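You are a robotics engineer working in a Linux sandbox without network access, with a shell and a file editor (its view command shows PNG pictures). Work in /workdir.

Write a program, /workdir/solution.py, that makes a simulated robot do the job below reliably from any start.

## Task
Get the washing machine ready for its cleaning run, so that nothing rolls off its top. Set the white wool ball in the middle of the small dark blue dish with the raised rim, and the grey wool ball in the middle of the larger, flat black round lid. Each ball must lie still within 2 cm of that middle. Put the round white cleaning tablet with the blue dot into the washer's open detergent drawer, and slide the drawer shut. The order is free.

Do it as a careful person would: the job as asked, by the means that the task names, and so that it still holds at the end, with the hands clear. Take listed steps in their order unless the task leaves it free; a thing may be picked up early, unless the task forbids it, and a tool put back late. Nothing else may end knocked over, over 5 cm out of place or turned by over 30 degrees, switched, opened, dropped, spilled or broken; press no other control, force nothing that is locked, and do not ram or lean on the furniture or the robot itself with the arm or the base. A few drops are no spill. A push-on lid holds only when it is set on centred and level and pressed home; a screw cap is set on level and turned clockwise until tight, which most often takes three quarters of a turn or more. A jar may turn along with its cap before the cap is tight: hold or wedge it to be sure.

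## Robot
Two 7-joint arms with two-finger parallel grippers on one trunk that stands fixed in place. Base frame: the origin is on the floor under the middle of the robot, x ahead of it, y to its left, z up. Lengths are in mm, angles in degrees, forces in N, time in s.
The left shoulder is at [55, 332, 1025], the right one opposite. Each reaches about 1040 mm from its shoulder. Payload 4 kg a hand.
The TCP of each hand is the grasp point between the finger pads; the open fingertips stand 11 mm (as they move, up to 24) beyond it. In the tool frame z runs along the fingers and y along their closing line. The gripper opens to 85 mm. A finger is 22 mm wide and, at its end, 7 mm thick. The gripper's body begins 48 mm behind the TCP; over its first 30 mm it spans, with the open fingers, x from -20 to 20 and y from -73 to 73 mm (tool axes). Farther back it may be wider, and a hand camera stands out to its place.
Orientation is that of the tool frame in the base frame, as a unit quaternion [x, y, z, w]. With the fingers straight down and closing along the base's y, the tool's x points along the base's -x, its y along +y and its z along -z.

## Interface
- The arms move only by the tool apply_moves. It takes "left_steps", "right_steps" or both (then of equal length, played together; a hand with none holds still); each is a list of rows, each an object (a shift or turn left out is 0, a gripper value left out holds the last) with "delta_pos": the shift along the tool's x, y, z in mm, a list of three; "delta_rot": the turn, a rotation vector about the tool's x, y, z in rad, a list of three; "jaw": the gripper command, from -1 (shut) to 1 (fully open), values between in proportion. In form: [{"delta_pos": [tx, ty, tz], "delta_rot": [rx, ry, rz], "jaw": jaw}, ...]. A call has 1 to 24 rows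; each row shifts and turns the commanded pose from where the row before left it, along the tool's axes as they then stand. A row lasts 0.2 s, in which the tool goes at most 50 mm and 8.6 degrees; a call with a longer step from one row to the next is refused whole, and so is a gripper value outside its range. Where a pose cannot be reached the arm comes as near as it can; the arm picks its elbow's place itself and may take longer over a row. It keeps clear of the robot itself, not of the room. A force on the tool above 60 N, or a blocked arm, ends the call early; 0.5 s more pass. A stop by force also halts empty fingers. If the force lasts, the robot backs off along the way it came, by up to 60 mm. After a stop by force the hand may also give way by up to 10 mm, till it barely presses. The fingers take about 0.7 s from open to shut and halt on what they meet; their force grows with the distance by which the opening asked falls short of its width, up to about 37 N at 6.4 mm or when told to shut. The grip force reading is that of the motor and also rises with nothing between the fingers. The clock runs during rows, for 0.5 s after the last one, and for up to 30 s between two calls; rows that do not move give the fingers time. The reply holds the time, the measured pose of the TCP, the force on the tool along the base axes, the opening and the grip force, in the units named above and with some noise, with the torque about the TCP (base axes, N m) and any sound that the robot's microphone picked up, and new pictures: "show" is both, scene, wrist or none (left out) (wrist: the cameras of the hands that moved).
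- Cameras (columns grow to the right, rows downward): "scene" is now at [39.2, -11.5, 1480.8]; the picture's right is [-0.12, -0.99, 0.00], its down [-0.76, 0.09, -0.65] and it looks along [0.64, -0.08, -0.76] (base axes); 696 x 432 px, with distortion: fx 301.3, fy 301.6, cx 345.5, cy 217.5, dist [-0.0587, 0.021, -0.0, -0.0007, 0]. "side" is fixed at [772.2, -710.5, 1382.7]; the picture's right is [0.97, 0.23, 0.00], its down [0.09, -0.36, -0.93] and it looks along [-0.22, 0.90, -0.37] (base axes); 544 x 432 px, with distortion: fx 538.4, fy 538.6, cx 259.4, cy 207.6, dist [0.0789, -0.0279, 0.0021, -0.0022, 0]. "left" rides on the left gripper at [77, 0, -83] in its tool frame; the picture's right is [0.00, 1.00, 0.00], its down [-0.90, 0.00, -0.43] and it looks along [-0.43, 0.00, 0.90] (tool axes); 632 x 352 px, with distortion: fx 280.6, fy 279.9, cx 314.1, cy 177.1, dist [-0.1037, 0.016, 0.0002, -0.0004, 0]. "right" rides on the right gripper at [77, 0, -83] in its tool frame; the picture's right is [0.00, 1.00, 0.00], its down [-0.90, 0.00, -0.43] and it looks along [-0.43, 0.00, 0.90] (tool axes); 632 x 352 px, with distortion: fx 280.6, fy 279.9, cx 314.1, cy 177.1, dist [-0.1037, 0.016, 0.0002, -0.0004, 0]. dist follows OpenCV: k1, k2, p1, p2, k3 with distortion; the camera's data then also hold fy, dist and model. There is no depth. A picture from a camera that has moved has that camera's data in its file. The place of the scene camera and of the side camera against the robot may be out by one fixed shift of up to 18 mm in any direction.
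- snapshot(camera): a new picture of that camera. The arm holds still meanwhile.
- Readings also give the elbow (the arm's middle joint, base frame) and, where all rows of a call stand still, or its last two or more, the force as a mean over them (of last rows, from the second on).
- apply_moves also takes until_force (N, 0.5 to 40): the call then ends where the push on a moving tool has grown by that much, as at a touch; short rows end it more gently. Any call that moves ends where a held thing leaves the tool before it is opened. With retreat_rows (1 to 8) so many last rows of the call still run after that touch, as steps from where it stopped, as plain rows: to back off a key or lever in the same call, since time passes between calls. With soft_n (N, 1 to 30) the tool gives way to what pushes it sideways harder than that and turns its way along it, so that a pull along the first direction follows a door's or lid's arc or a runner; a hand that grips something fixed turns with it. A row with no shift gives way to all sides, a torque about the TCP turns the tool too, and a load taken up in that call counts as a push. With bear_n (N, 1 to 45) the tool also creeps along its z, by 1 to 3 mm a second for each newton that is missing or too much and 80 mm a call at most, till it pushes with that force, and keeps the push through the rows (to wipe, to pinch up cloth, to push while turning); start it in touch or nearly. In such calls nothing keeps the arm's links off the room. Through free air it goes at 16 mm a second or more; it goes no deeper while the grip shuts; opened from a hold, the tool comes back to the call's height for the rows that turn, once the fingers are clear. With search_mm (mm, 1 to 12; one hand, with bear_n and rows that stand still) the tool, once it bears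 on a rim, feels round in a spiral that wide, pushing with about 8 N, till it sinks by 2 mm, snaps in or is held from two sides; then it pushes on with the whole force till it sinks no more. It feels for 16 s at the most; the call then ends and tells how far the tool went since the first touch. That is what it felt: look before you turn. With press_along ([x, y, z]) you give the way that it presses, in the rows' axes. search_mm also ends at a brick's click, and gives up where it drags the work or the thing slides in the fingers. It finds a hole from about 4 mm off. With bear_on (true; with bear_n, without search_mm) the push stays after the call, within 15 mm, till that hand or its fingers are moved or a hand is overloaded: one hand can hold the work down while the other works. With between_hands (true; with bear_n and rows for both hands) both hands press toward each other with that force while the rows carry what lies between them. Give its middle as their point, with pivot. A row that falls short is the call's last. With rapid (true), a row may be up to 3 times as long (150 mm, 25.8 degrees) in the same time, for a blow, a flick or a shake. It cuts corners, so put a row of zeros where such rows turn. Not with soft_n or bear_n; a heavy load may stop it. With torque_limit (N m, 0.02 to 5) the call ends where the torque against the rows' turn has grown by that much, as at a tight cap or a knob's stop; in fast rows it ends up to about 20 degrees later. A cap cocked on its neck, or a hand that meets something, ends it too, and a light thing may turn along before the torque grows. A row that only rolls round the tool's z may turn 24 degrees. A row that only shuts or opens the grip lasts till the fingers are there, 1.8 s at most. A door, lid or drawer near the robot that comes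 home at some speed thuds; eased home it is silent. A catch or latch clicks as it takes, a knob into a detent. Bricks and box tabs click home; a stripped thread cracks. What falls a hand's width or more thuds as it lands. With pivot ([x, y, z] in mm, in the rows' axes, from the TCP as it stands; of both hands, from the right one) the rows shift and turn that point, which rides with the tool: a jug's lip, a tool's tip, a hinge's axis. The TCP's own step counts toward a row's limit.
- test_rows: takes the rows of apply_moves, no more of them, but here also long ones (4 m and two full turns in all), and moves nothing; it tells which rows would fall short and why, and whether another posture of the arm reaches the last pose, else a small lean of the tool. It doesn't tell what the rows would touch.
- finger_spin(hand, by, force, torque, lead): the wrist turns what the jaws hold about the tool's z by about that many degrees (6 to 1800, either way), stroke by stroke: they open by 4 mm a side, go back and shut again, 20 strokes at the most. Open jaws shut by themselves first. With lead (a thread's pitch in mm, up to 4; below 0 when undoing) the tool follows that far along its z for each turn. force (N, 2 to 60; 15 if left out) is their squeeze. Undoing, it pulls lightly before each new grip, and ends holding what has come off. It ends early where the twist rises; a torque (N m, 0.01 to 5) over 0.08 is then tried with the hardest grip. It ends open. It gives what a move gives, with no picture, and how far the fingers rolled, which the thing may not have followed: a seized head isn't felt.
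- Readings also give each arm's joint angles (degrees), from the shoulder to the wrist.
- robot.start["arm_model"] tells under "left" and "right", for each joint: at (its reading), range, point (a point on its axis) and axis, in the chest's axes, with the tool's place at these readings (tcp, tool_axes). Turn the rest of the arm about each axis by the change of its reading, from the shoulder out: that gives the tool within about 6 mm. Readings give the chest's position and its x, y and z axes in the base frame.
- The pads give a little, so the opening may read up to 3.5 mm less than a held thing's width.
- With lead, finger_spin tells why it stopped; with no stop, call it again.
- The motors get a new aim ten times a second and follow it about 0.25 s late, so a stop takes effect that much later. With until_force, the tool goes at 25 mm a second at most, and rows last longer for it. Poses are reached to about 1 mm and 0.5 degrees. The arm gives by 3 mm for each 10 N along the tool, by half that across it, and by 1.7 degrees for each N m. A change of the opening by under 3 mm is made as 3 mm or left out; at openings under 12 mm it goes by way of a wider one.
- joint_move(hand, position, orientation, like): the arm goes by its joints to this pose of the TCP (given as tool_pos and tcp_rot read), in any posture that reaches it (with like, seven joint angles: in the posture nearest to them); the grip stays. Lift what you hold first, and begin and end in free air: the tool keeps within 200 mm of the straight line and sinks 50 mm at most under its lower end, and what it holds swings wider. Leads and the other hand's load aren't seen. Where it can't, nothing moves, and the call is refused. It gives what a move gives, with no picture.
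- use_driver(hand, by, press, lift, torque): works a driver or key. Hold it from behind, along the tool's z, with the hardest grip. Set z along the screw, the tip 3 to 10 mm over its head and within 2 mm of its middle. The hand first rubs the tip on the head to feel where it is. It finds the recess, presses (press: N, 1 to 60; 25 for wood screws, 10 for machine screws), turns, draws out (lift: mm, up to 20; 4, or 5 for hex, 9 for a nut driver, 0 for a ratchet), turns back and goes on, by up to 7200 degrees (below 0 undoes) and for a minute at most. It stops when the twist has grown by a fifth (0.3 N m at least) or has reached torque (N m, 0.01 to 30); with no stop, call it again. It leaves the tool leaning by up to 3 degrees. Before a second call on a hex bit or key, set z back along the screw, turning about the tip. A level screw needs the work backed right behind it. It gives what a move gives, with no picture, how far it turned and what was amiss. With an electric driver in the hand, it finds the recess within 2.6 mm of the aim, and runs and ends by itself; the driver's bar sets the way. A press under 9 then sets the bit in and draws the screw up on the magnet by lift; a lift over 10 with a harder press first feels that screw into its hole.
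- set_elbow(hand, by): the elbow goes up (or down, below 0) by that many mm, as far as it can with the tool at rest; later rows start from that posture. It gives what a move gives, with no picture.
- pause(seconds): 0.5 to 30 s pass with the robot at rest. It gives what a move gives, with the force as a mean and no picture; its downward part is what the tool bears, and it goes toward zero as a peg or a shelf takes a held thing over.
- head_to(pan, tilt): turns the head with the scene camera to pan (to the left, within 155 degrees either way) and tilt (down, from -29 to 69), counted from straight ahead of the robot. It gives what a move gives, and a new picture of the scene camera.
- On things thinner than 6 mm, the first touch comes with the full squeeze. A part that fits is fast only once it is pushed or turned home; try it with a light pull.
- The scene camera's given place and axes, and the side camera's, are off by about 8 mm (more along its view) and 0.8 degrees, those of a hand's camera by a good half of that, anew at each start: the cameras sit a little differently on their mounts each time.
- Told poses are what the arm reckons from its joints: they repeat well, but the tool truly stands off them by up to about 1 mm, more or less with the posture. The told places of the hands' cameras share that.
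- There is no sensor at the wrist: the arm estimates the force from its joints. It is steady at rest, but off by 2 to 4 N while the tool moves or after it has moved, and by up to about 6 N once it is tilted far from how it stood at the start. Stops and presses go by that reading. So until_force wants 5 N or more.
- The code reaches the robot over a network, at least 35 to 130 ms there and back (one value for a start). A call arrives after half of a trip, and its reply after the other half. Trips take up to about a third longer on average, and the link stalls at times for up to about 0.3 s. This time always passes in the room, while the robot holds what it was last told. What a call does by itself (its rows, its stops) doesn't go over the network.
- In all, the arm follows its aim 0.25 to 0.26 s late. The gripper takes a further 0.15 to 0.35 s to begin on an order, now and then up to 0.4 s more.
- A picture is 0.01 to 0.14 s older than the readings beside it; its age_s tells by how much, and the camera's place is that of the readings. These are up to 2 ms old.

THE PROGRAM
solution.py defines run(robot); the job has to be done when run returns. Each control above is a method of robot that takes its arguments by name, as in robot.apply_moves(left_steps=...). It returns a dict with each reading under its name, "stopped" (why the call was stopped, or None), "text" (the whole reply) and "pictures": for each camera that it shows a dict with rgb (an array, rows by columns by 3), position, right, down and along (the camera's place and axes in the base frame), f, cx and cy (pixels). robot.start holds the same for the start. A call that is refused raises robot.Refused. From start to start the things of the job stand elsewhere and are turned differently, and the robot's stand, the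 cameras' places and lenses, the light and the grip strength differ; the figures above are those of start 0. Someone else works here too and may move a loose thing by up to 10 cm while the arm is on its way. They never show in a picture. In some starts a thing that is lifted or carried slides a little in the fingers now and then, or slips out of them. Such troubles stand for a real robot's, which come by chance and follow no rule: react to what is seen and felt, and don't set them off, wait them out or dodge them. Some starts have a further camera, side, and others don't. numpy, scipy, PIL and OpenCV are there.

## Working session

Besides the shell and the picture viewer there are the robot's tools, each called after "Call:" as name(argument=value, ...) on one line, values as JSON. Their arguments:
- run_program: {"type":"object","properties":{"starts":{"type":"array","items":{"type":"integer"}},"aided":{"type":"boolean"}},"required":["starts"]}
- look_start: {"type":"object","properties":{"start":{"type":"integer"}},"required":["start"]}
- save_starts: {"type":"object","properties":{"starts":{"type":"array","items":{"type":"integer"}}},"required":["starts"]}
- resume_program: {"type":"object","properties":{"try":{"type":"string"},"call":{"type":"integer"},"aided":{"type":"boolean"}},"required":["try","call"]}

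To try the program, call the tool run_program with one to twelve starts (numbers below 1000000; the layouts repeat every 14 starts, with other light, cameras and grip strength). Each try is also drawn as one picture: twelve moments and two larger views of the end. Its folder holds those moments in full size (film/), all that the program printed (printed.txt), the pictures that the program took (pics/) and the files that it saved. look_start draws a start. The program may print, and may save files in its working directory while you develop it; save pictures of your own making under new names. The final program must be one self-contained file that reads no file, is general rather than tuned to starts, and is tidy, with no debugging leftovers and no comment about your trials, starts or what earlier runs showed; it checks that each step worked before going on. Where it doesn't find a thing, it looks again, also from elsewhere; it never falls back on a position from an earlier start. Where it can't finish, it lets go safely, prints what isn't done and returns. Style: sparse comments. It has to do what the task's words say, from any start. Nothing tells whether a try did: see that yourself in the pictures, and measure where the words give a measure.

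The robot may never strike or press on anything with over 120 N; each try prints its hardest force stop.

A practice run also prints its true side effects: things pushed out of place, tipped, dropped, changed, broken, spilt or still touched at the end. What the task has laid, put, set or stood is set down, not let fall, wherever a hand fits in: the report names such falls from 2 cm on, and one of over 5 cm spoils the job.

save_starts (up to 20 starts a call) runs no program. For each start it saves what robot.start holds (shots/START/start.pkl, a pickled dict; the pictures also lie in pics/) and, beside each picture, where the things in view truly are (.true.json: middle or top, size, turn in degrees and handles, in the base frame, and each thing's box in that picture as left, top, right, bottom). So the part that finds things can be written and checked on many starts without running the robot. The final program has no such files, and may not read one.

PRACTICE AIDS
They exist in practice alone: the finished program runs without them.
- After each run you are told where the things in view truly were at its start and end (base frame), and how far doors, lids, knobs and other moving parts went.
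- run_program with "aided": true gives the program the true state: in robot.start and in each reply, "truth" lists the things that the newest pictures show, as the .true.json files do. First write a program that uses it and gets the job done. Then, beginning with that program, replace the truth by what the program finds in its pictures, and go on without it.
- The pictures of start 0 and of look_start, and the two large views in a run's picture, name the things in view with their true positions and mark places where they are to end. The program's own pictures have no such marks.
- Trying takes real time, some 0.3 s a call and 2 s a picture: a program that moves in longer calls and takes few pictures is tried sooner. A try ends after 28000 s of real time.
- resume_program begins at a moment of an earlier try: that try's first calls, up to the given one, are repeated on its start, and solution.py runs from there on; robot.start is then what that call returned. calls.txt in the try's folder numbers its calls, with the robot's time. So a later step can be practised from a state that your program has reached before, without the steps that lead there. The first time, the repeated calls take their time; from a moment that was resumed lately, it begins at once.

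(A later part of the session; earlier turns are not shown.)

```bash
cd /workdir; cat dev/src/d_job.py dev/src/z_dev.py
```

```text
PARKED = {'left': make_pose((320, 500, 1230), 20, 25), 'right': make_pose((330, -500, 1230), 20, -25)}
SURVEY_POINTS = [(90, -170, 1235), (90, -230, 1235), (110, -200, 1290), (90, -260, 1290)]
CARRY_STEP = 16.0
CARRY_HEIGHT = 1032.0
SEAT_TOLERANCE = 11.0
GOALS = {'tablet': 'tablet in the drawer', 'drawer': 'drawer shut',
         'grey ball': 'grey ball on the lid', 'white ball': 'white ball in the dish'}


def is_parked(arm):
    return np.abs(arm.pose - PARKED[arm.side]).max() < 10


def ball_grasp_stages(poses):
    return [poses, shifted(poses, 28 * UP), backed_off(poses, 45), backed_off(poses, 90)]


def ball_seat_stages(poses):
    return [poses, shifted(poses, 26 * UP), short_of(poses), backed_off(poses, 45), backed_off(poses, 90)]


def short_of(pose):
    """Where a hand with a ball in it can see the place that the ball goes to."""
    moved = shifted(pose, 26 * UP)
    moved[..., :2] -= 55 * unit(tool_axes(pose)[..., :2, 0])
    return moved


def tablet_grasp(pose):
    """From a pose at the tablet's middle, the one where the closing fingers just clear what it lies on."""
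    axes = tool_axes(pose)
    return backed_off(pose, ((fingertip_drop(axes, 44) - 6) / -axes[..., 2, 2])[..., None])


def tablet_stages(poses):
    return [shifted(tablet_grasp(poses), height * UP) for height in (0, 40, 110)]


class Job:
    def __init__(self, robot):
        self.robot = robot
        self.left, self.right = self.arms = Arm(robot, 'left'), Arm(robot, 'right')
        self.room = None
        self.scene_shift = None
        self.done = set()

    def travel(self, arm, goal, step=40.0):
        arm.move(*(self.room.route(arm, goal) if self.room else [goal]), step=step)

    def park(self, arm):
        if not is_parked(arm):
            self.travel(arm, PARKED[arm.side])

    def go(self, arm, goal):
        self.park(self.left if arm is self.right else self.right)
        self.travel(arm, goal, CARRY_STEP if arm.held else 40.0)

    def scene(self, pan=0, tilt=45):
        return View(self.robot.head_to(pan=pan, tilt=tilt)['pictures']['scene'], self.scene_shift)

    def look_over_top(self, washer):
        snaps = []
        for point in SURVEY_POINTS:
            self.travel(self.left, make_pose(washer.to_base(point), 60, -15))
            snaps.append(self.left.snap())
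        return self.left.views(snaps)

    def look_at_drawer(self, washer):
        self.travel(self.left, make_pose(washer.to_base((-130, 0, 1130)), 35, 0))
        return self.left.look()

    def survey(self):
        for arm in (self.right, self.left):
            self.park(arm)
        for pan, tilt in ((0, 45), (15, 52), (-15, 40)):
            scene = self.scene(pan, tilt)
            rough = find_washer(scene, (540, 200, 0), 260, 10, range(-12, 13, 4), False)
            if rough:
                break
        else:
            raise Setback('the washer is not in sight')
        tops = self.look_over_top(rough)
        self.left.move(make_pose(rough.to_base((-90, -60, 1235)), 45, -5))
        front = self.look_at_drawer(rough)
        washer = find_washer(front, rough.origin, 48, 4, rough.yaw + np.array([-2, 0, 2]), True)
        if washer is None:
            raise Setback('the drawer is not clear to see')
        self.scene_shift = measure_scene_shift(scene, washer)
        scene.position += self.scene_shift @ scene.axes
        self.room = Room(washer)
        self.room.set_clutter(np.vstack([find_clutter(view, [v for v in tops if v is not view], washer)
                                         for view in tops[1:3]]))
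        self.find_all([scene, front, *tops])

    def find_all(self, views):
        washer = self.room.washer
        places = patch(washer.to_base((*TOP_EXTENT.mean(0), 0)), 370, 5)
        places = places[washer.covers(places)]

        def found(name, count):
            centres = resting_centres(name, places, self.room.things)
            return list(islice(find_things(name, views, centres, washer), count))

        for name in ('dish', 'lid', 'tablet'):
            for centre, _ in found(name, name not in self.done):
                self.room.note(name, centre)
        balls = found('white ball', 2)
        shades = [shade for _, shade in balls]
        divide = np.mean(shades) if len(balls) == 2 and max(shades) > 1.25 * min(shades) else WHITE_FROM
        for centre, shade in balls[::-1]:
            self.room.note('white ball' if shade > divide else 'grey ball', centre)

    def search(self):
        """Looks over the whole top again."""
        for arm in self.arms:
            self.park(arm)
        washer = self.room.washer
        scene, front = self.scene(), self.look_at_drawer(washer)
        if 'tablet' not in self.done and self.tablet_in_drawer(front):
            self.done.add('tablet')
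        self.find_all([scene, front, *self.look_over_top(washer)])

    def place_of(self, name):
        if name not in self.room.things:
            raise Setback(f'the {name} is not in sight')
        return self.room.things[name]

    def sight(self, view, name):
        """Finds a thing anew; returns how far it is from where it was thought to be."""
        known, room = self.place_of(name), self.room
        places = patch(known, 132, 3)
        free = room.washer.covers(places, 10)
        for other, centre in room.things.items():
            if other != name and (other in RESTS) == (name in RESTS) and 'tablet' not in (name, other):
                free &= np.linalg.norm((places - centre)[:, :2], axis=1) > 1.5 * SIZES[other][0]
        centres = resting_centres(name, places[free], room.things)
        for centre, _ in find_things(name, [view], centres, room.washer, known):
            room.note(name, centre)
            return flat_distance(centre, known)
        raise Setback(f'the {name} is not where it was')

    def take_tablet(self):
        arm = self.right
        arm.set_opening(FULL_OPENING)
        for _ in range(4):
            cost, pose = self.room.best_pose(arm, self.place_of('tablet'), 66, ['tablet'], range(0, 41, 4),
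                                             (120, 90, 60, 150, 30, 0, -30), tablet_stages)
            if np.isinf(cost):
                raise Setback('there is no room to take the tablet')
            self.go(arm, tablet_stages(pose)[2])
            if self.sight(arm.look(), 'tablet') > 12:
                continue
            pose[:3] = self.place_of('tablet')
            arm.move(tablet_stages(pose)[1], step=25)
            if self.sight(arm.look(), 'tablet') < 8:
                break
        else:
            raise Setback('the tablet does not keep still')
        pose[:3] = self.place_of('tablet')
        grasp = tablet_grasp(pose)
        arm.set_opening(66)
        arm.move(shifted(grasp, 22 * UP), step=12)
        arm.move(grasp, step=5, until_force=10)
        arm.grip('tablet')
        del self.room.things['tablet']
        arm.move(shifted(grasp, 36 * UP), step=10)
        arm.check_grip()

    def over_drawer(self, height):
        washer = self.room.washer
        return self.right.upright(washer.to_base((PANEL_BACK + 42 - washer.opening, 0, height)), washer.yaw + 180)

    def load_tablet(self):
        arm, washer = self.right, self.room.washer
        self.take_tablet()
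        self.go(arm, arm.upright(washer.to_base((35, 0, CARRY_HEIGHT)), washer.yaw + 180))
        arm.move(self.over_drawer(CARRY_HEIGHT), step=CARRY_STEP)
        down = DRAWER_FLOOR + 9 + SEAT_DEPTH['tablet']
        arm.move(self.over_drawer(down + 60), step=CARRY_STEP)
        if not arm.feel(self.over_drawer(down + 10), 8, 5):
            arm.feel(self.over_drawer(down - 5), 6, 2)
        arm.check_grip()
        if arm.pose[2] > down + 16:
            raise Setback('the tablet is held up above the floor of the drawer')
        arm.release(64)
        arm.move(self.over_drawer(down + 60), self.over_drawer(CARRY_HEIGHT), step=20)
        if not self.tablet_in_drawer(arm.look()):
            raise Setback('the tablet is not seen in the drawer')

    def tablet_in_drawer(self, view):
        washer = self.room.washer
        places = washer.to_base(patch([30 - washer.opening, 0, DRAWER_FLOOR + 9], 90, 3))
        inside = np.abs(washer.to_local(places)[:, 1]) < 60
        return any(find_things('tablet', [view], places[inside], washer))

    def shut_drawer(self):
        arm, washer = self.right, self.room.washer

        def at_handle(opening, height=HANDLE_HEIGHT):
            return arm.upright(washer.to_base((HANDLE_FRONT - 11 - opening, 0, height)), washer.yaw + 180)

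        def opening_felt():
            return HANDLE_FRONT - 11 - washer.to_local(arm.pose[:3])[0]

        clear = washer.opening + 25
        self.go(arm, at_handle(clear, CARRY_HEIGHT))
        arm.set_opening(0)
        arm.move(at_handle(clear, 930), step=25)
        arm.move(at_handle(clear), step=5, until_force=10)
        arm.feel(at_handle(10), 40, 5)
        for force in (22, 40):
            home = arm.feel(at_handle(-45), force, 1.6) and opening_felt() < 4.5
            if home:
                break
        felt = max(opening_felt(), 0)
        NOTES.append(('felt', opening_felt()))
        arm.move(at_handle(felt + 30), at_handle(felt + 30, CARRY_HEIGHT), step=20)
        arm.set_opening(FULL_OPENING)
        self.park(arm)
        seen, support = find_opening(self.look_at_drawer(washer), washer)
        NOTES.append(('opening', seen, support))
        washer.opening = seen if seen > felt + 16 and support > 0.5 else felt
        if not home or washer.opening > felt:
            raise Setback(f'the drawer stands open by {washer.opening:.0f} mm')

    def seat_of(self, name):
        rest = RESTS[name]
        return np.r_[self.place_of(rest)[:2], TOP + SIZES[rest][2] + BALL_RADIUS]

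    def plan_seat(self, arm, name):
        return self.room.best_pose(arm, self.seat_of(name) - BALL_SINK * UP, FULL_OPENING, [name, RESTS[name]],
                                   range(20, 71, 5), (0, -20, 20), ball_seat_stages)

    def plan_grasp(self, name):
        """The cost, the arm and the pose of the best way to take a ball."""
        plans = []
        for arm in self.arms:
            cost, pose = self.room.best_pose(arm, self.place_of(name) - BALL_SINK * UP, FULL_OPENING, [name], range(10, 76, 5),
                                             (0, -20, 20), ball_grasp_stages)
            plans.append((cost + self.plan_seat(arm, name)[0] + 8 * is_parked(arm), arm, pose))
        return min(plans, key=lambda plan: plan[0])

    def take_ball(self, name):
        for _ in range(4):
            cost, arm, pose = self.plan_grasp(name)
            if np.isinf(cost):
                raise Setback(f'there is no room to take the {name}')
            self.go(arm, backed_off(pose, 90))
            if self.sight(arm.look(), name) > 12:
                continue
            pose[:2] = self.place_of(name)[:2]
            arm.move(backed_off(pose, 45), step=15)
            if self.sight(arm.look(), name) < 8:
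                break
        else:
            raise Setback(f'the {name} does not keep still')
        pose[:2] = self.place_of(name)[:2]
        arm.move(backed_off(pose, 30), pose, step=12)
        arm.grip(name)
        del self.room.things[name]
        arm.move(shifted(pose, 28 * UP), step=8)
        arm.check_grip()
        return arm

    def set_ball(self, arm, name):
        rest = RESTS[name]
        for _ in range(4):
            cost, pose = self.plan_seat(arm, name)
            if np.isinf(cost):
                raise Setback(f'there is no room over the {rest}')
            self.go(arm, short_of(pose))
            if self.sight(arm.look(), rest) > 12:
                continue
            pose[:2] = self.seat_of(name)[:2]
            arm.move(shifted(pose, 26 * UP), step=CARRY_STEP)
            if self.sight(arm.look(), rest) < 8:
                break
        else:
            raise Setback(f'the {rest} does not keep still')
        pose[:2] = self.seat_of(name)[:2]
        self.leave(arm, pose)

    def leave(self, arm, pose):
        """Lowers what the hand holds to the pose, lets go and draws back."""
        name = arm.held
        arm.feel(shifted(pose, -4 * UP), 6, 2)
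        arm.check_grip()
        self.room.note(name, resting_centres(name, pose, self.room.things)[0])
        arm.release(56)
        if name in RESTS:
            arm.set_opening(75)
            arm.move(shifted(pose, 8 * UP), step=5)
            arm.set_opening(FULL_OPENING)
        arm.move(backed_off(arm.aim, 84), step=14)

    def offset_in(self, view, name):
        self.sight(view, RESTS[name])
        self.sight(view, name)
        NOTES.append(('miss', name, flat_distance(self.place_of(name), self.seat_of(name))))
        return flat_distance(self.place_of(name), self.seat_of(name))

    def seat_ball(self, name):
        if flat_distance(self.place_of(name), self.seat_of(name)) < 30:
            _, arm, pose = self.plan_grasp(name)
            self.go(arm, backed_off(pose, 90))
        else:
            arm = self.move_ball(name)
        for _ in range(3):
            before = self.place_of(name)
            self.robot.pause(seconds=2)
            if self.offset_in(arm.look(), name) > SEAT_TOLERANCE:
                arm = self.move_ball(name)
            elif flat_distance(before, self.place_of(name)) < 5:
                return
        raise Setback(f'the {name} does not stay in the middle')

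    def move_ball(self, name):
        arm = self.take_ball(name)
        self.set_ball(arm, name)
        return arm

    def put_down(self, arm):
        """Leaves what the hand holds on the nearest free spot of the top."""
        washer, name = self.room.washer, arm.held
        places = patch(np.r_[arm.pose[:2], TOP + BALL_RADIUS - BALL_SINK], 400, 20)
        places = places[washer.covers(places, -60)]
        for place in places[np.argsort(np.linalg.norm(places - arm.pose[:3], axis=1))]:
            pose = np.r_[place, arm.pose[3:]]
            if self.room.margins(arm, np.array(ball_grasp_stages(pose)), FULL_OPENING).min() > 10:
                self.go(arm, shifted(pose, 30 * UP))
                self.leave(arm, pose if name in RESTS else shifted(pose, -3.5 * UP))
                return
        raise Setback(f'there is no free spot for the {name}')

    def withdraw(self):
        """Empties the hands and takes them out of the way."""
        for arm in self.arms:
            arm.play([{}, {}])
            if not arm.holds():
                arm.release(max(arm.opening, 75 if arm.held in RESTS else 60))
            if arm.pose[2] < CARRY_HEIGHT + 30:
                rise = max(CARRY_HEIGHT - arm.pose[2], 5 if arm.held else 70)
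                arm.move(backed_off(arm.pose, min(rise / -arm.axes[2, 2], 160)), step=CARRY_STEP)
            if arm.held:
                self.put_down(arm)
            arm.set_opening(FULL_OPENING)
        for arm in self.arms:
            self.park(arm)

    def review(self):
        """With the hands clear, takes back each ball that the head does not see in its place."""
        self.withdraw()
        view = self.scene()
        for name in self.done & set(RESTS):
            self.done.discard(name)
            if self.attempt(self.offset_in, view, name) and flat_distance(self.place_of(name), self.seat_of(name)) < 14:
                self.done.add(name)

    def attempt(self, step, *arguments):
        try:
            step(*arguments)
        except (Setback, self.robot.Refused) as trouble:
            print(f'Setback: {trouble}')
            return False
        return True

    def finish(self, goal, step, *arguments):
        for _ in range(3):
            if goal in self.done:
                return
            if self.attempt(step, *arguments):
                self.done.add(goal)
            elif self.attempt(self.withdraw):
                self.attempt(self.search)

    def work(self):
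        if not any(self.attempt(self.survey) for _ in range(3)):
            return
        for _ in range(2):
            self.finish('tablet', self.load_tablet)
            if 'tablet' in self.done:
                self.finish('drawer', self.shut_drawer)
            for name in RESTS:
                self.finish(name, self.seat_ball, name)
            self.attempt(self.review)
            if self.done == set(GOALS):
                return


def run(robot):
    job = Job(robot)
    job.work()
    missing = [text for goal, text in GOALS.items() if goal not in job.done]
    print('Not done: ' + '; '.join(missing) if missing else 'The washer is ready.')


import pickle as _pickle, traceback as _tb, sys as _sys
_run = run


class _Spy:
    def __init__(self, robot):
        self._r = robot; self.start = robot.start; self.Refused = robot.Refused; self.log = []; self.out = open('trace.txt', 'w'); self.last = {}; self.truth = {}; self.n = 0

    def __getattr__(self, name):
        fn = getattr(self._r, name)

        def call(**kw):
            for note in NOTES:
                print('      ', *[np.round(x, 2) if not isinstance(x, (str, type(None))) else x for x in note], file=self.out)
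            NOTES.clear()
            f = _sys._getframe(1); where = []
            while f:
                if f.f_code.co_name not in ('play', 'move', 'follow', 'travel', 'go', 'snap', 'look', 'run', 'call', '<module>', '_run', 'attempt', 'finish', 'work', '<genexpr>') and 'Job' in f.f_globals: where.append(f'{f.f_code.co_name}:{f.f_lineno}')
                f = f.f_back
            self.n += 1
            try:
                r = fn(**kw)
            except Exception as e:
                print(self.n, name, 'REFUSED', e, file=self.out); raise
            side = 'left' if 'left_steps' in kw or kw.get('camera') == 'left' else 'right'
            if 'left_tool_pos' in r: self.last = {k: v for k, v in r.items() if k not in ('pictures', 'truth')}
            line = f"{self.n} {name[:5]} {'<'.join(where[:3])}"
            if name in ('apply_moves', 'pause'):
                for h in ([side] if name == 'apply_moves' else ['left', 'right']):
                    line += f" t={r['t']:.1f} {h[0]} p={r[h + '_tool_pos']} F={r[h + '_force']} w={r[h + '_width']} g={r[h + '_gripper_force']}"
                extra = [l for l in r['text'].split('\n') if not l.startswith(('t:', 'left_', 'right_', 'chest', 'head', 'left joints', 'right joints', 'stopped'))]
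                line += f" stop={r['stopped'] and r['stopped'][:110]} | {' '.join(extra)[:300]}"
            print(line, file=self.out)
            for t in r.get('truth') or []:
                if t['name'] in ('dryer ball', 'soap coaster', 'black lid', 'washer cleaning tablet') and 'centre' in t:
                    seen = self.truth.setdefault(t['name'], [])
                    if not any(np.abs(np.subtract(t['centre'], c)).max() < 1.5 for c in seen):
                        seen.append(t['centre']); print('    TRUE', t['name'], t['centre'], file=self.out)
            for cam, pic in (r.get('pictures') or {}).items():
                self.log.append(dict(n=self.n, tag=where, cam=cam, pic=pic, truth=r.get('truth'), reading=self.last))
            self.out.flush()
            return r
        return call


def run(robot):
    spy = _Spy(robot)
    try:
        _run(spy)
    except Exception:
        print(_tb.format_exc()[-700:])
    finally:
        for note in NOTES: print('      ', note, file=spy.out)
        spy.out.close()
        _pickle.dump(spy.log, open('log.pkl', 'wb'))
```

```bash
cd /workdir; cat dev/lib.py dev/env.py dev/show.py; cut -c1-190 runs/009_start11/trace.txt | sed -n '1,400p' | grep -v "^ *\(fit\|shade\)" | sed -n '60,170p'
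```

```text
import pickle,json,glob,numpy as np,cv2
from scipy.spatial.transform import Rotation as Rot
def load(i): return pickle.load(open(f'/workdir/shots/{i}/start.pkl','rb'))
def truth(i):
    out={}
    for f in glob.glob(f'/workdir/shots/{i}/pics/*.true.json'):
        for t in json.load(open(f))['things']:
            t.pop('box',None); out[json.dumps(t)]=t
    return list(out.values())
def woff(i):
    t=[t for t in truth(i) if t['name']=='wash program dial'][0]
    return np.array(t['centre'])-[441,-7,911]
def KD(p): return np.array([[p['f'],0,p['cx']],[0,p.get('fy',p['f']),p['cy']],[0,0,1.]]),np.array(p.get('dist',np.zeros(5)),float)
def RC(p): return np.array([p['right'],p['down'],p['along']],float)
def proj(p,X):
    X=np.asarray(X,float).reshape(-1,3); K,D=KD(p)
    Y=(X-p['position'])@RC(p).T
    return cv2.projectPoints(Y,np.zeros(3),np.zeros(3),K,D)[0].reshape(-1,2)
def ray(p,uv):
    K,D=KD(p); uv=np.asarray(uv,float).reshape(-1,1,2)
    n=cv2.undistortPointsIter(uv,K,D,None,None,(3,50,1e-9)).reshape(-1,2)
    d=np.c_[n,np.ones(len(n))]@RC(p)
    return d/np.linalg.norm(d,axis=1)[:,None]
def onz(p,uv,z):
    d=ray(p,uv); return p['position']+d*((z-p['position'][2])/d[:,2])[:,None]
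def tri(obs):
    A=np.zeros((3,3));b=np.zeros(3);L=[]
    for p,uv,off in obs:
        d=ray(p,uv)[0];o=np.array(p['position'])-off;M=np.eye(3)-np.outer(d,d);A+=M;b+=M@o;L.append((M,o))
    X=np.linalg.solve(A,b)
    return X.round(1),[round(float(np.linalg.norm(M@(X-o))),1) for M,o in L]
def crop(im,x0,y0,x1,y1,s,grid=20):
    c=cv2.resize(im[y0:y1,x0:x1],None,fx=s,fy=s,interpolation=cv2.INTER_CUBIC)
    for x in range((x0//grid+1)*grid,x1,grid):
        X=int((x-x0+.5)*s);cv2.line(c,(X,0),(X,8),(0,255,0),1);cv2.putText(c,str(x),(X-12,20),0,.38,(0,255,0),1)
    for y in range((y0//grid+1)*grid,y1,grid):
        Y=int((y-y0+.5)*s);cv2.line(c,(0,Y),(8,Y),(0,255,0),1);cv2.putText(c,str(y),(10,Y+4),0,.38,(0,255,0),1)
    return c
def tile(ims,n):
    H=max(i.shape[0] for i in ims);W=max(i.shape[1] for i in ims)
    ims=[cv2.copyMakeBorder(i,0,H-i.shape[0],0,W-i.shape[1],0) for i in ims]
    while len(ims)%n: ims.append(ims[0]*0)
    return np.vstack([np.hstack(ims[i:i+n]) for i in range(0,len(ims),n)])
def bgr(p): return p['rgb'][:,:,::-1].copy()
def runlog(pat):
    return {int(f.split('start')[1].split('/')[0]):pickle.load(open(f,'rb')) for f in sorted(glob.glob(f'/workdir/runs/{pat}_start*/log.pkl'))}
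import lib,glob,pickle,time
from lib import tile,runlog
for f in sorted(glob.glob('/workdir/dev/src/[a-e]_*.py')): exec(open(f).read(),globals())
def draw(im,view,pts,col=(0,255,0),S=1,o=(0,0)):
    for u in (view.project(pts).reshape(-1,2)-o+.5)*S: cv2.circle(im,(int(u[0]),int(u[1])),1,col,-1)
def tool(e):
    r=e['reading'];h=e['cam'];return np.array(r[h+'_tool_pos']),Rotation.from_quat(r[h+'_tcp_rot']).as_matrix()
def true_things(L):
    T={}
    for e in L:
        for t in e['truth'] or []:
            if 'centre' in t: T.setdefault(t['name'],set()).add(tuple(t['centre']))
    b=sorted(T['dryer ball'],key=lambda c:c[1]);g=lambda n:np.array(list(T[n])[0])
    return {'white ball':np.array(b[0]),'grey ball':np.array(b[-1]),'dish':g('soap coaster'),'lid':g('black lid'),'tablet':g('washer cleaning tablet')},g('wash program dial')+[44,234,-911]
def views_of(s,L):
    D=pickle.load(open('/workdir/dev/prep.pkl','rb'))[s];V={}
    for e in L:
        v=View(e['pic'],D[e['cam']])
        if e['cam']!='scene': hide_fingers(v,*tool(e),85)
        V[e['tag']]=v
    return V,Washer(*D['washer'])
import sys,pickle,cv2,lib
d=sys.argv[1];L=pickle.load(open(f'/workdir/runs/{d}/log.pkl','rb'))
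want=[int(x) for x in sys.argv[2:]]
ims=[]
for e in L:
    if not want or e['n'] in want:
        im=lib.bgr(e['pic']);cv2.putText(im,f"{e['n']} {e['cam']}",(5,20),0,.6,(0,255,0),2);ims.append(im)
cv2.imwrite('/workdir/dev/m0.png',lib.tile(ims,3 if len(ims)>4 else 2))
37 apply load_tablet:915 t=64.4 r p=[407.5, 178.8, 952.0] F=[0.3, 0.7, -0.2] w=42.7 g=33.7 stop=None | 
    TRUE washer cleaning tablet [407.0, 179.0, 929.0]
38 apply feel:587<load_tablet:916 t=67.0 r p=[407.5, 178.9, 902.5] F=[2.1, 1.3, -0.2] w=42.7 g=34.3 stop=None | 
    TRUE washer cleaning tablet [407.0, 179.0, 879.0]
39 apply feel:587<load_tablet:917 t=68.7 r p=[407.5, 179.1, 899.8] F=[1.6, 0.4, 1.0] w=42.7 g=33.7 stop=stopped in row 5 (right hand): the force on the tool changed by as much as was asked; 
    TRUE washer cleaning tablet [407.0, 179.0, 876.0]
40 apply set_opening:596<release:612<load_tablet:921 t=69.9 r p=[407.5, 179.2, 899.8] F=[1.8, 0.6, 0.4] w=63.7 g=0.1 stop=None | 
41 apply load_tablet:922 t=72.1 r p=[405.4, 177.1, 1032.2] F=[0.6, 2.0, -0.3] w=63.7 g=0.0 stop=None | 
42 snaps load_tablet:923
       try tablet [404.9  178.07 877.  ] 0.97
43 apply shut_drawer:942 t=74.2 r p=[243.9, 177.8, 1031.7] F=[1.0, 0.9, -0.7] w=63.7 g=0.1 stop=None | 
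44 apply set_opening:596<shut_drawer:943 t=75.8 r p=[243.9, 178.0, 1031.6] F=[1.0, 0.9, -0.5] w=0.0 g=28.3 stop=None | 
45 apply shut_drawer:944 t=77.4 r p=[244.6, 178.5, 930.1] F=[1.0, -0.3, 0.1] w=0.0 g=28.2 stop=None | 
46 apply shut_drawer:945 t=80.2 r p=[244.6, 178.3, 876.4] F=[0.7, 0.9, -1.0] w=0.0 g=28.6 stop=None | 
47 apply feel:587<shut_drawer:946 t=85.6 r p=[356.8, 178.6, 876.9] F=[-2.6, 1.0, 0.7] w=0.0 g=26.6 stop=None | 
    TRUE washer cleaning tablet [494.0, 179.0, 876.0]
48 apply feel:587<shut_drawer:946 t=87.2 r p=[381.0, 178.5, 877.0] F=[-2.1, 1.0, 1.0] w=0.0 g=25.5 stop=None | 
    TRUE washer cleaning tablet [518.0, 179.0, 876.0]
49 apply feel:587<shut_drawer:948 t=91.7 r p=[394.2, 178.2, 877.3] F=[-0.5, 0.2, 0.5] w=0.0 g=28.8 stop=stopped in row 19 (right hand): the force on the tool changed by as much as was asked;
    TRUE washer cleaning tablet [532.0, 179.0, 876.0]
       felt 0.6
50 apply shut_drawer:953 t=94.3 r p=[364.2, 176.9, 1033.1] F=[1.1, 0.6, -0.1] w=0.0 g=29.1 stop=None | 
51 apply set_opening:596<shut_drawer:954 t=96.1 r p=[364.3, 177.0, 1032.8] F=[1.2, 0.6, -0.1] w=85.0 g=0.2 stop=None | 
52 apply park:788<shut_drawer:955 t=101.6 r p=[329.3, -396.0, 1194.8] F=[-0.5, 0.8, -0.2] w=85.0 g=0.2 stop=None | 
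53 apply park:788<shut_drawer:955 t=103.2 r p=[323.3, -503.2, 1225.2] F=[1.7, 0.0, -0.7] w=85.0 g=0.1 stop=None | 
54 apply park:788<shut_drawer:955 t=104.0 r p=[329.5, -499.1, 1229.0] F=[2.5, -0.6, -0.8] w=85.0 g=0.1 stop=None | 
55 apply look_at_drawer:805<shut_drawer:956 t=107.2 l p=[354.9, 178.3, 1129.9] F=[-2.3, -1.7, 2.9] w=85.0 g=0.1 stop=None | 
56 snaps look_at_drawer:806<shut_drawer:956
       opening -2.64 0.72
57 apply take_ball:984<move_ball:1054<seat_ball:1043 t=110.3 l p=[729.4, 193.4, 1081.1] F=[-0.1, -0.4, 2.6] w=85.0 g=0.1 stop=None | 
58 snaps take_ball:985<move_ball:1054<seat_ball:1043
       try grey ball [ 764.96  188.82 1003.  ] 1.17
59 apply take_ball:988<move_ball:1054<seat_ball:1043 t=112.7 l p=[744.1, 190.9, 1039.5] F=[-0.9, -0.4, 1.7] w=85.0 g=0.1 stop=None | 
60 snaps take_ball:989<move_ball:1054<seat_ball:1043
       try grey ball [ 762.46  187.49 1003.  ] 1.05
61 apply take_ball:994<move_ball:1054<seat_ball:1043 t=114.5 l p=[758.6, 187.4, 996.6] F=[0.4, -1.1, 2.7] w=85.0 g=0.1 stop=None | 
62 apply set_opening:596<grip:599<take_ball:995 t=115.8 l p=[758.1, 188.0, 996.6] F=[0.6, -1.6, 2.3] w=39.9 g=24.6 stop=None | 
    TRUE dryer ball [761.0, 188.0, 998.0]
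63 apply take_ball:997<move_ball:1054<seat_ball:1043 t=117.3 l p=[758.7, 187.7, 1025.0] F=[0.8, -1.8, 0.6] w=39.5 g=26.8 stop=None | 
    TRUE dryer ball [762.0, 188.0, 1026.0]
64 apply set_ball:1007<move_ball:1055<seat_ball:1043 t=121.0 l p=[545.2, 174.9, 1035.4] F=[-0.7, -0.4, 2.2] w=39.9 g=23.8 stop=None | 
    TRUE dryer ball [544.0, 176.0, 1041.0]
65 snaps set_ball:1008<move_ball:1055<seat_ball:1043
       try lid [597.72 158.21 976.  ] 1.01
66 apply set_ball:1011<move_ball:1055<seat_ball:1043 t=122.7 l p=[597.2, 158.3, 1034.8] F=[-1.4, -1.3, 2.3] w=39.9 g=23.4 stop=None | 
    TRUE dryer ball [596.0, 159.0, 1041.0]
67 snaps set_ball:1012<move_ball:1055<seat_ball:1043
       try lid [603.65 152.31 976.  ] 0.88
68 apply feel:587<leave:1022<set_ball:1017 t=126.7 l p=[598.3, 157.8, 1007.3] F=[0.1, -0.4, 4.5] w=39.9 g=23.3 stop=None | 
    TRUE dryer ball [597.0, 159.0, 1013.0]
69 apply set_opening:596<release:612<leave:1025 t=127.9 l p=[598.1, 157.8, 1004.9] F=[-0.6, -1.2, 1.7] w=57.7 g=2.0 stop=None | 
    TRUE dryer ball [596.0, 159.0, 1011.0]
70 apply set_opening:596<leave:1027<set_ball:1017 t=129.2 l p=[598.1, 157.8, 1004.9] F=[0.1, -1.1, 2.4] w=75.2 g=0.0 stop=None | 
    TRUE dryer ball [596.0, 159.0, 1015.0]
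71 apply leave:1028<set_ball:1017<move_ball:1055 t=130.3 l p=[598.2, 157.8, 1017.2] F=[-1.4, -1.9, 1.2] w=75.2 g=0.0 stop=None | 
72 apply set_opening:596<leave:1029<set_ball:1017 t=131.6 l p=[598.3, 157.8, 1017.1] F=[-1.3, -1.7, 1.1] w=85.0 g=0.0 stop=None | 
73 apply leave:1030<set_ball:1017<move_ball:1055 t=133.6 l p=[570.7, 166.7, 1096.1] F=[0.4, -1.1, 1.4] w=85.0 g=0.2 stop=None | 
74 pause seat_ball:1046 t=136.2 l p=[570.7, 166.7, 1096.4] F=[0.7, -0.9, 1.8] w=85.0 g=0.0 t=136.2 r p=[329.9, -499.1, 1229.3] F=[1.7, 0.2, -1.1] w=85.0 g=0.1 stop=None | 
75 snaps seat_ball:1047
       try lid [598.71 155.2  976.  ] 1.14
       try grey ball [ 595.71  158.2  1015.  ] 1.21
       miss grey ball 2.85
76 apply park:788<take_ball:984<move_ball:1054 t=140.7 l p=[320.3, 499.3, 1229.6] F=[1.5, -0.2, 2.4] w=85.0 g=0.2 stop=None | 
77 apply take_ball:984<move_ball:1054<seat_ball:1043 t=147.0 r p=[857.9, -45.2, 1042.6] F=[1.2, 2.5, -0.4] w=85.0 g=0.1 stop=None | 
78 apply take_ball:984<move_ball:1054<seat_ball:1043 t=148.1 r p=[886.3, -67.1, 1040.1] F=[1.1, 2.7, 1.1] w=85.0 g=0.1 stop=None | 
79 snaps take_ball:985<move_ball:1054<seat_ball:1043
       try white ball [ 964.83  -72.65 1003.  ] 0.66
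       try white ball [ 832.83  -81.65 1007.  ] 0.5
       try white ball [1030.83   35.35 1003.  ] 0.45
       try white ball [1066.83  -99.65 1003.  ] 0.44
       try white ball [1087.83  -36.65 1003.  ] 0.4
       try white ball [ 985.83  -84.65 1003.  ] 0.35
80 apply take_ball:988<move_ball:1054<seat_ball:1043 t=149.8 r p=[934.5, -73.6, 1017.1] F=[-0.1, 2.7, 0.2] w=85.0 g=0.1 stop=None | 
81 snaps take_ball:989<move_ball:1054<seat_ball:1043
       try white ball [ 974.66  -76.31 1003.  ] 0.9
82 apply take_ball:994<move_ball:1054<seat_ball:1043 t=151.8 r p=[972.3, -76.4, 994.7] F=[2.6, 1.1, -0.5] w=85.0 g=0.1 stop=None | 
83 apply set_opening:596<grip:599<take_ball:995 t=154.4 r p=[972.4, -77.9, 994.6] F=[2.6, 1.3, -0.4] w=39.5 g=27.2 stop=None | 
    TRUE dryer ball [979.0, -78.0, 1000.0]
84 apply take_ball:997<move_ball:1054<seat_ball:1043 t=155.9 r p=[972.2, -77.6, 1023.1] F=[0.8, 2.4, -1.7] w=39.5 g=26.4 stop=None | 
    TRUE dryer ball [979.0, -78.0, 1029.0]
85 apply set_ball:1007<move_ball:1055<seat_ball:1043 t=159.9 r p=[759.8, -58.7, 1025.8] F=[2.0, 2.3, -0.1] w=39.5 g=27.0 stop=None | 
    TRUE dryer ball [765.0, -62.0, 1032.0]
86 snaps set_ball:1008<move_ball:1055<seat_ball:1043
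       try dish [810.25 -83.05 979.  ] 0.92
87 apply set_ball:1011<move_ball:1055<seat_ball:1043 t=161.5 r p=[807.0, -82.5, 1025.4] F=[2.0, 1.3, -0.5] w=39.5 g=26.9 stop=None | 
    TRUE dryer ball [812.0, -85.0, 1031.0]
88 snaps set_ball:1012<move_ball:1055<seat_ball:1043
89 apply withdraw:1074 t=163.4 l p=[319.3, 499.3, 1229.3] F=[-0.3, 0.6, 2.9] w=85.0 g=0.0 stop=None | 
90 apply set_opening:596<release:612<withdraw:1076 t=164.2 l p=[319.4, 499.3, 1229.4] F=[-0.2, 0.5, 2.9] w=85.0 g=0.0 stop=None | 
91 apply set_opening:596<withdraw:1082 t=165.0 l p=[319.4, 499.3, 1229.4] F=[-0.2, 0.5, 2.9] w=85.0 g=0.1 stop=None | 
92 apply withdraw:1074 t=166.2 r p=[806.9, -82.9, 1025.8] F=[2.3, 1.4, -0.4] w=39.5 g=26.7 stop=None | 
93 apply withdraw:1079 t=167.0 r p=[796.1, -78.6, 1030.6] F=[3.6, 1.5, -1.0] w=39.5 g=26.7 stop=None | 
    TRUE dryer ball [802.0, -82.0, 1036.0]
94 apply put_down:1066<withdraw:1081 t=169.0 r p=[715.3, -57.7, 1026.2] F=[2.3, 1.0, -0.4] w=39.5 g=26.0 stop=None | 
    TRUE dryer ball [721.0, -61.0, 1032.0]
95 apply feel:587<leave:1022<put_down:1067 t=173.0 r p=[714.4, -58.2, 992.7] F=[2.8, 1.4, -1.5] w=39.5 g=26.7 stop=None | 
    TRUE dryer ball [720.0, -61.0, 998.0]
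96 apply set_opening:596<release:612<leave:1025 t=174.2 r p=[714.6, -58.2, 992.9] F=[3.1, 1.3, -1.0] w=57.0 g=2.2 stop=None | 
    TRUE dryer ball [718.0, -60.0, 999.0]
97 apply set_opening:596<leave:1027<put_down:1067 t=175.5 r p=[714.6, -58.2, 992.8] F=[3.1, 1.3, -1.4] w=75.6 g=0.1 stop=None | 
    TRUE dryer ball [718.0, -60.0, 1003.0]
98 apply leave:1028<put_down:1067<withdraw:1081 t=176.7 r p=[715.4, -58.2, 1004.9] F=[3.5, 1.3, -2.2] w=75.6 g=0.1 stop=None | 
99 apply set_opening:596<leave:1029<put_down:1067 t=177.9 r p=[714.5, -58.2, 1004.5] F=[3.4, 1.3, -2.0] w=85.0 g=0.0 stop=None | 
100 apply leave:1030<put_down:1067<withdraw:1081 t=179.9 r p=[650.4, -24.6, 1048.2] F=[2.2, 0.6, -1.0] w=85.0 g=0.0 stop=None | 
101 apply set_opening:596<withdraw:1082 t=180.7 r p=[650.9, -24.9, 1047.8] F=[2.0, 0.6, -1.0] w=85.0 g=0.0 stop=None | 
102 apply park:788<withdraw:1084 t=185.3 r p=[329.7, -499.4, 1230.1] F=[0.6, 1.8, -0.3] w=85.0 g=0.1 stop=None | 
103 head_ scene:795<search:854
104 apply look_at_drawer:805<search:854 t=189.0 l p=[354.4, 177.6, 1129.1] F=[-0.6, -0.9, 4.5] w=85.0 g=0.0 stop=None | 
105 snaps look_at_drawer:806<search:854
106 apply look_over_top:800<search:857 t=191.6 l p=[574.5, 7.1, 1233.8] F=[-1.7, -2.7, 1.4] w=85.0 g=0.0 stop=None | 
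107 snaps look_over_top:801<search:857
```

```bash
cd /workdir; cut -c1-170 runs/009_start11/trace.txt | sed -n '/^107 /,$p' | head -120; cd dev; python show.py 009_start11 79 81 86 88 103 107
```

```text
107 snaps look_over_top:801<search:857
108 apply look_over_top:800<search:857 t=192.7 l p=[574.7, -52.6, 1233.7] F=[-1.0, -2.6, 1.9] w=85.0 g=0.0 stop=None | 
109 snaps look_over_top:801<search:857
110 apply look_over_top:800<search:857 t=194.6 l p=[594.1, -23.6, 1287.9] F=[-1.8, -2.5, 2.7] w=85.0 g=0.0 stop=None | 
111 snaps look_over_top:801<search:857
112 apply look_over_top:800<search:857 t=196.5 l p=[575.0, -82.4, 1289.3] F=[-3.5, -2.4, 3.0] w=85.0 g=0.0 stop=None | 
113 snaps look_over_top:801<search:857
       try dish [811.79 -83.87 979.  ] 0.88
       fit dish [810.86 -79.22] 1.0 0.79
       shade dish 0.09 1.14
       fit dish [797.79 -97.87] 0.0 0.0
       fit dish [808.2  -82.63] 1.0 0.71
       shade dish 0.08 1.47
       fit dish [808.42 -82.65] 1.0 0.69
       shade dish 0.08 1.56
       fit dish [809.02 -82.84] 1.0 0.71
       shade dish 0.08 1.52
       fit dish [809.7 -82.2] 1.0 0.75
       shade dish 0.08 1.46
       try lid [596.79 156.13 976.  ] 0.83
       fit lid [596.76 159.82] 1.0 0.83
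       shade lid 0.09 1.34
       fit lid [598.23 157.8 ] 0.6 0.86
       shade lid 0.1 1.39
       fit lid [591.64 153.33] 0.19 0.22
       fit lid [582.79 142.13] 0.0 0.0
       fit lid [600.79 152.13] 0.0 0.0
       fit lid [582.79 142.13] 0.0 0.0
       try white ball [ 711.79  -58.87 1003.  ] 0.73
       fit white ball [723.67 -58.51] 1.0 0.79
       shade white ball 0.96 1.05
       fit white ball [697.79 -72.87] 0.0 0.0
       fit white ball [719.6  -59.94] 1.0 0.96
       shade white ball 1.03 1.03
       fit white ball [720.02 -59.8 ] 1.0 0.79
       shade white ball 1.05 1.02
       fit white ball [719.79 -60.28] 1.0 0.83
       shade white ball 0.99 1.03
       fit white ball [720.8  -59.67] 1.0 0.65
       shade white ball 0.97 1.03
       try white ball [ 786.79  -93.87 1007.  ] 0.63
       fit white ball [767. -94.] 1.0 0.56
       shade white ball 0.07 1.55
       fit white ball [ 772.79 -107.87] 0.0 0.0
       fit white ball [785.22 -93.99] 1.0 0.48
       fit white ball [782.46 -97.75] 1.0 0.42
       fit white ball [784.85 -80.64] 1.0 0.42
       fit white ball [782.29 -97.11] 1.0 0.44
       try white ball [ 791.79  -58.87 1007.  ] 0.57
       fit white ball [768.85 -56.11] 1.0 0.46
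       fit white ball [777.79 -72.87] 0.0 0.0
       fit white ball [794.5  -57.27] 1.0 0.6
       shade white ball 0.08 1.53
       fit white ball [792.69 -61.  ] 1.0 0.5
       fit white ball [784.67 -72.85] 1.0 0.31
       fit white ball [791.86 -61.89] 1.0 0.44
       try white ball [ 701.79 -213.87 1003.  ] 0.53
       fit white ball [ 718.88 -205.13] 1.0 0.52
       shade white ball 0.44 2.82
       fit white ball [ 687.79 -227.87] 0.0 0.0
       fit white ball [ 694.78 -213.54] 1.0 0.38
       fit white ball [ 705.27 -219.95] 0.98 0.38
       fit white ball [ 709.51 -220.98] 0.71 0.41
       fit white ball [ 702.97 -211.92] 1.0 0.46
       try white ball [ 596.79  161.13 1015.  ] 0.51
       fit white ball [596.13 160.62] 1.0 0.96
       shade white ball 0.55 1.17
       fit white ball [595.95 158.01] 0.44 1.0
       shade white ball 0.49 1.2
       fit white ball [608.79 147.13] 0.0 0.0
       fit white ball [582.79 147.13] 0.0 0.0
       fit white ball [582.79 147.13] 0.0 0.0
       fit white ball [582.79 147.13] 0.0 0.0
114 apply take_ball:984<move_ball:1054<seat_ball:1043 t=202.5 l p=[690.5, -35.5, 1078.0] F=[-0.7, -0.7, 0.7] w=85.0 g=0.0 stop=None | 
115 snaps take_ball:985<move_ball:1054<seat_ball:1043
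       try white ball [ 789.39  -86.78 1007.  ] 0.82
       fit white ball [788.85 -86.91] 1.0 0.58
       shade white ball 0.12 1.45
       try white ball [ 717.39  -62.78 1003.  ] 0.78
       fit white ball [718.67 -60.02] 1.0 0.83
       shade white ball 0.8 1.2
116 apply take_ball:988<move_ball:1054<seat_ball:1043 t=203.9 l p=[703.4, -47.4, 1036.9] F=[-1.5, -0.9, 1.1] w=85.0 g=0.1 stop=None | 
117 snaps take_ball:989<move_ball:1054<seat_ball:1043
       try white ball [ 718.67  -63.02 1003.  ] 0.82
       fit white ball [718.79 -59.72] 1.0 0.94
       shade white ball 0.78 1.11
118 apply take_ball:994<move_ball:1054<seat_ball:1043 t=205.7 l p=[718.5, -59.7, 995.9] F=[-1.6, -1.3, 0.7] w=85.0 g=0.0 stop=None | 
119 apply set_opening:596<grip:599<take_ball:995 t=207.7 l p=[718.2, -59.9, 996.8] F=[-2.3, -1.0, 1.0] w=39.9 g=24.5 stop=None | 
120 apply take_ball:997<move_ball:1054<seat_ball:1043 t=209.1 l p=[718.4, -59.9, 1024.7] F=[-0.6, -0.5, 0.9] w=39.5 g=26.8 stop=None | 
    TRUE dryer ball [720.0, -61.0, 1026.0]
121 apply set_ball:1007<move_ball:1055<seat_ball:1043 t=210.9 l p=[766.2, -46.9, 1026.2] F=[-3.8, -1.5, 1.0] w=39.5 g=27.1 stop=None | 
    TRUE dryer ball [768.0, -48.0, 1028.0]
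122 snaps set_ball:1008<move_ball:1055<seat_ball:1043
       try dish [806.03 -88.21 979.  ] 1.0
       fit dish [806.45 -82.62] 0.67 1.0
       shade dish 0.08 1.44
123 apply set_ball:1011<move_ball:1055<seat_ball:1043 t=213.0 l p=[805.6, -82.4, 1026.1] F=[-1.9, -1.4, -1.0] w=40.2 g=24.2 stop=None | 
    TRUE dryer ball [804.0, -81.0, 1029.0]
124 snaps set_ball:1012<move_ball:1055<seat_ball:1043
       try dish [812.45 -85.62 979.  ] 0.73
       fit dish [807.07 -82.71] 0.35 0.82
       try dish [ 680.45 -166.62  979.  ] 0.33
       fit dish [ 680.45 -166.62] 0.0 0.0
       try dish [ 752.45 -187.62  979.  ] 0.31
       fit dish [ 751.9  -185.82] 0.6 0.21
125 apply withdraw:1074 t=214.2 l p=[805.6, -82.4, 1025.9] F=[-1.9, -1.3, -0.9] w=40.2 g=24.1 stop=None | 
126 apply withdraw:1079 t=215.0 l p=[801.1, -79.4, 1029.2] F=[-3.0, -0.7, 0.8] w=40.2 g=23.4 stop=None | 
    TRUE dryer ball [799.0, -78.0, 1032.0]
127 apply put_down:1066<withdraw:1081 t=217.2 l p=[720.4, -58.9, 1026.7] F=[-2.1, -1.8, 1.4] w=40.2 g=24.1 stop=None | 
    TRUE dryer ball [719.0, -57.0, 1029.0]
128 apply feel:587<leave:1022<put_down:1067 t=222.0 l p=[720.3, -59.2, 993.6] F=[-1.0, -0.1, 3.8] w=40.2 g=23.9 stop=None | 
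    TRUE dryer ball [719.0, -58.0, 996.0]
129 apply set_opening:596<release:612<leave:1025 t=224.5 l p=[720.0, -59.8, 992.8] F=[-2.3, -1.8, 0.9] w=57.7 g=1.9 stop=None | 
    TRUE dryer ball [717.0, -57.0, 1000.0]
130 apply set_opening:596<leave:1027<put_down:1067 t=225.7 l p=[720.1, -59.8, 992.9] F=[-2.4, -1.8, 0.8] w=74.9 g=0.0 stop=None | 
    TRUE dryer ball [717.0, -57.0, 1003.0]
131 apply leave:1028<put_down:1067<withdraw:1081 t=226.9 l p=[719.6, -59.3, 1005.0] F=[-2.4, -1.3, 2.7] w=74.9 g=0.0 stop=None | 
132 apply set_opening:596<leave:1029<put_down:1067 t=228.1 l p=[720.1, -58.9, 1005.2] F=[-2.0, -1.3, 3.2] w=84.7 g=0.1 stop=None | 
133 apply leave:1030<put_down:1067<withdraw:1081 t=230.1 l p=[678.2, -24.9, 1068.0] F=[-1.5, -1.0, 2.3] w=84.7 g=0.1 stop=None | 
134 apply set_opening:596<withdraw:1082 t=230.9 l p=[678.2, -24.9, 1069.3] F=[-1.6, -2.4, 2.4] w=84.7 g=0.1 stop=None | 
```

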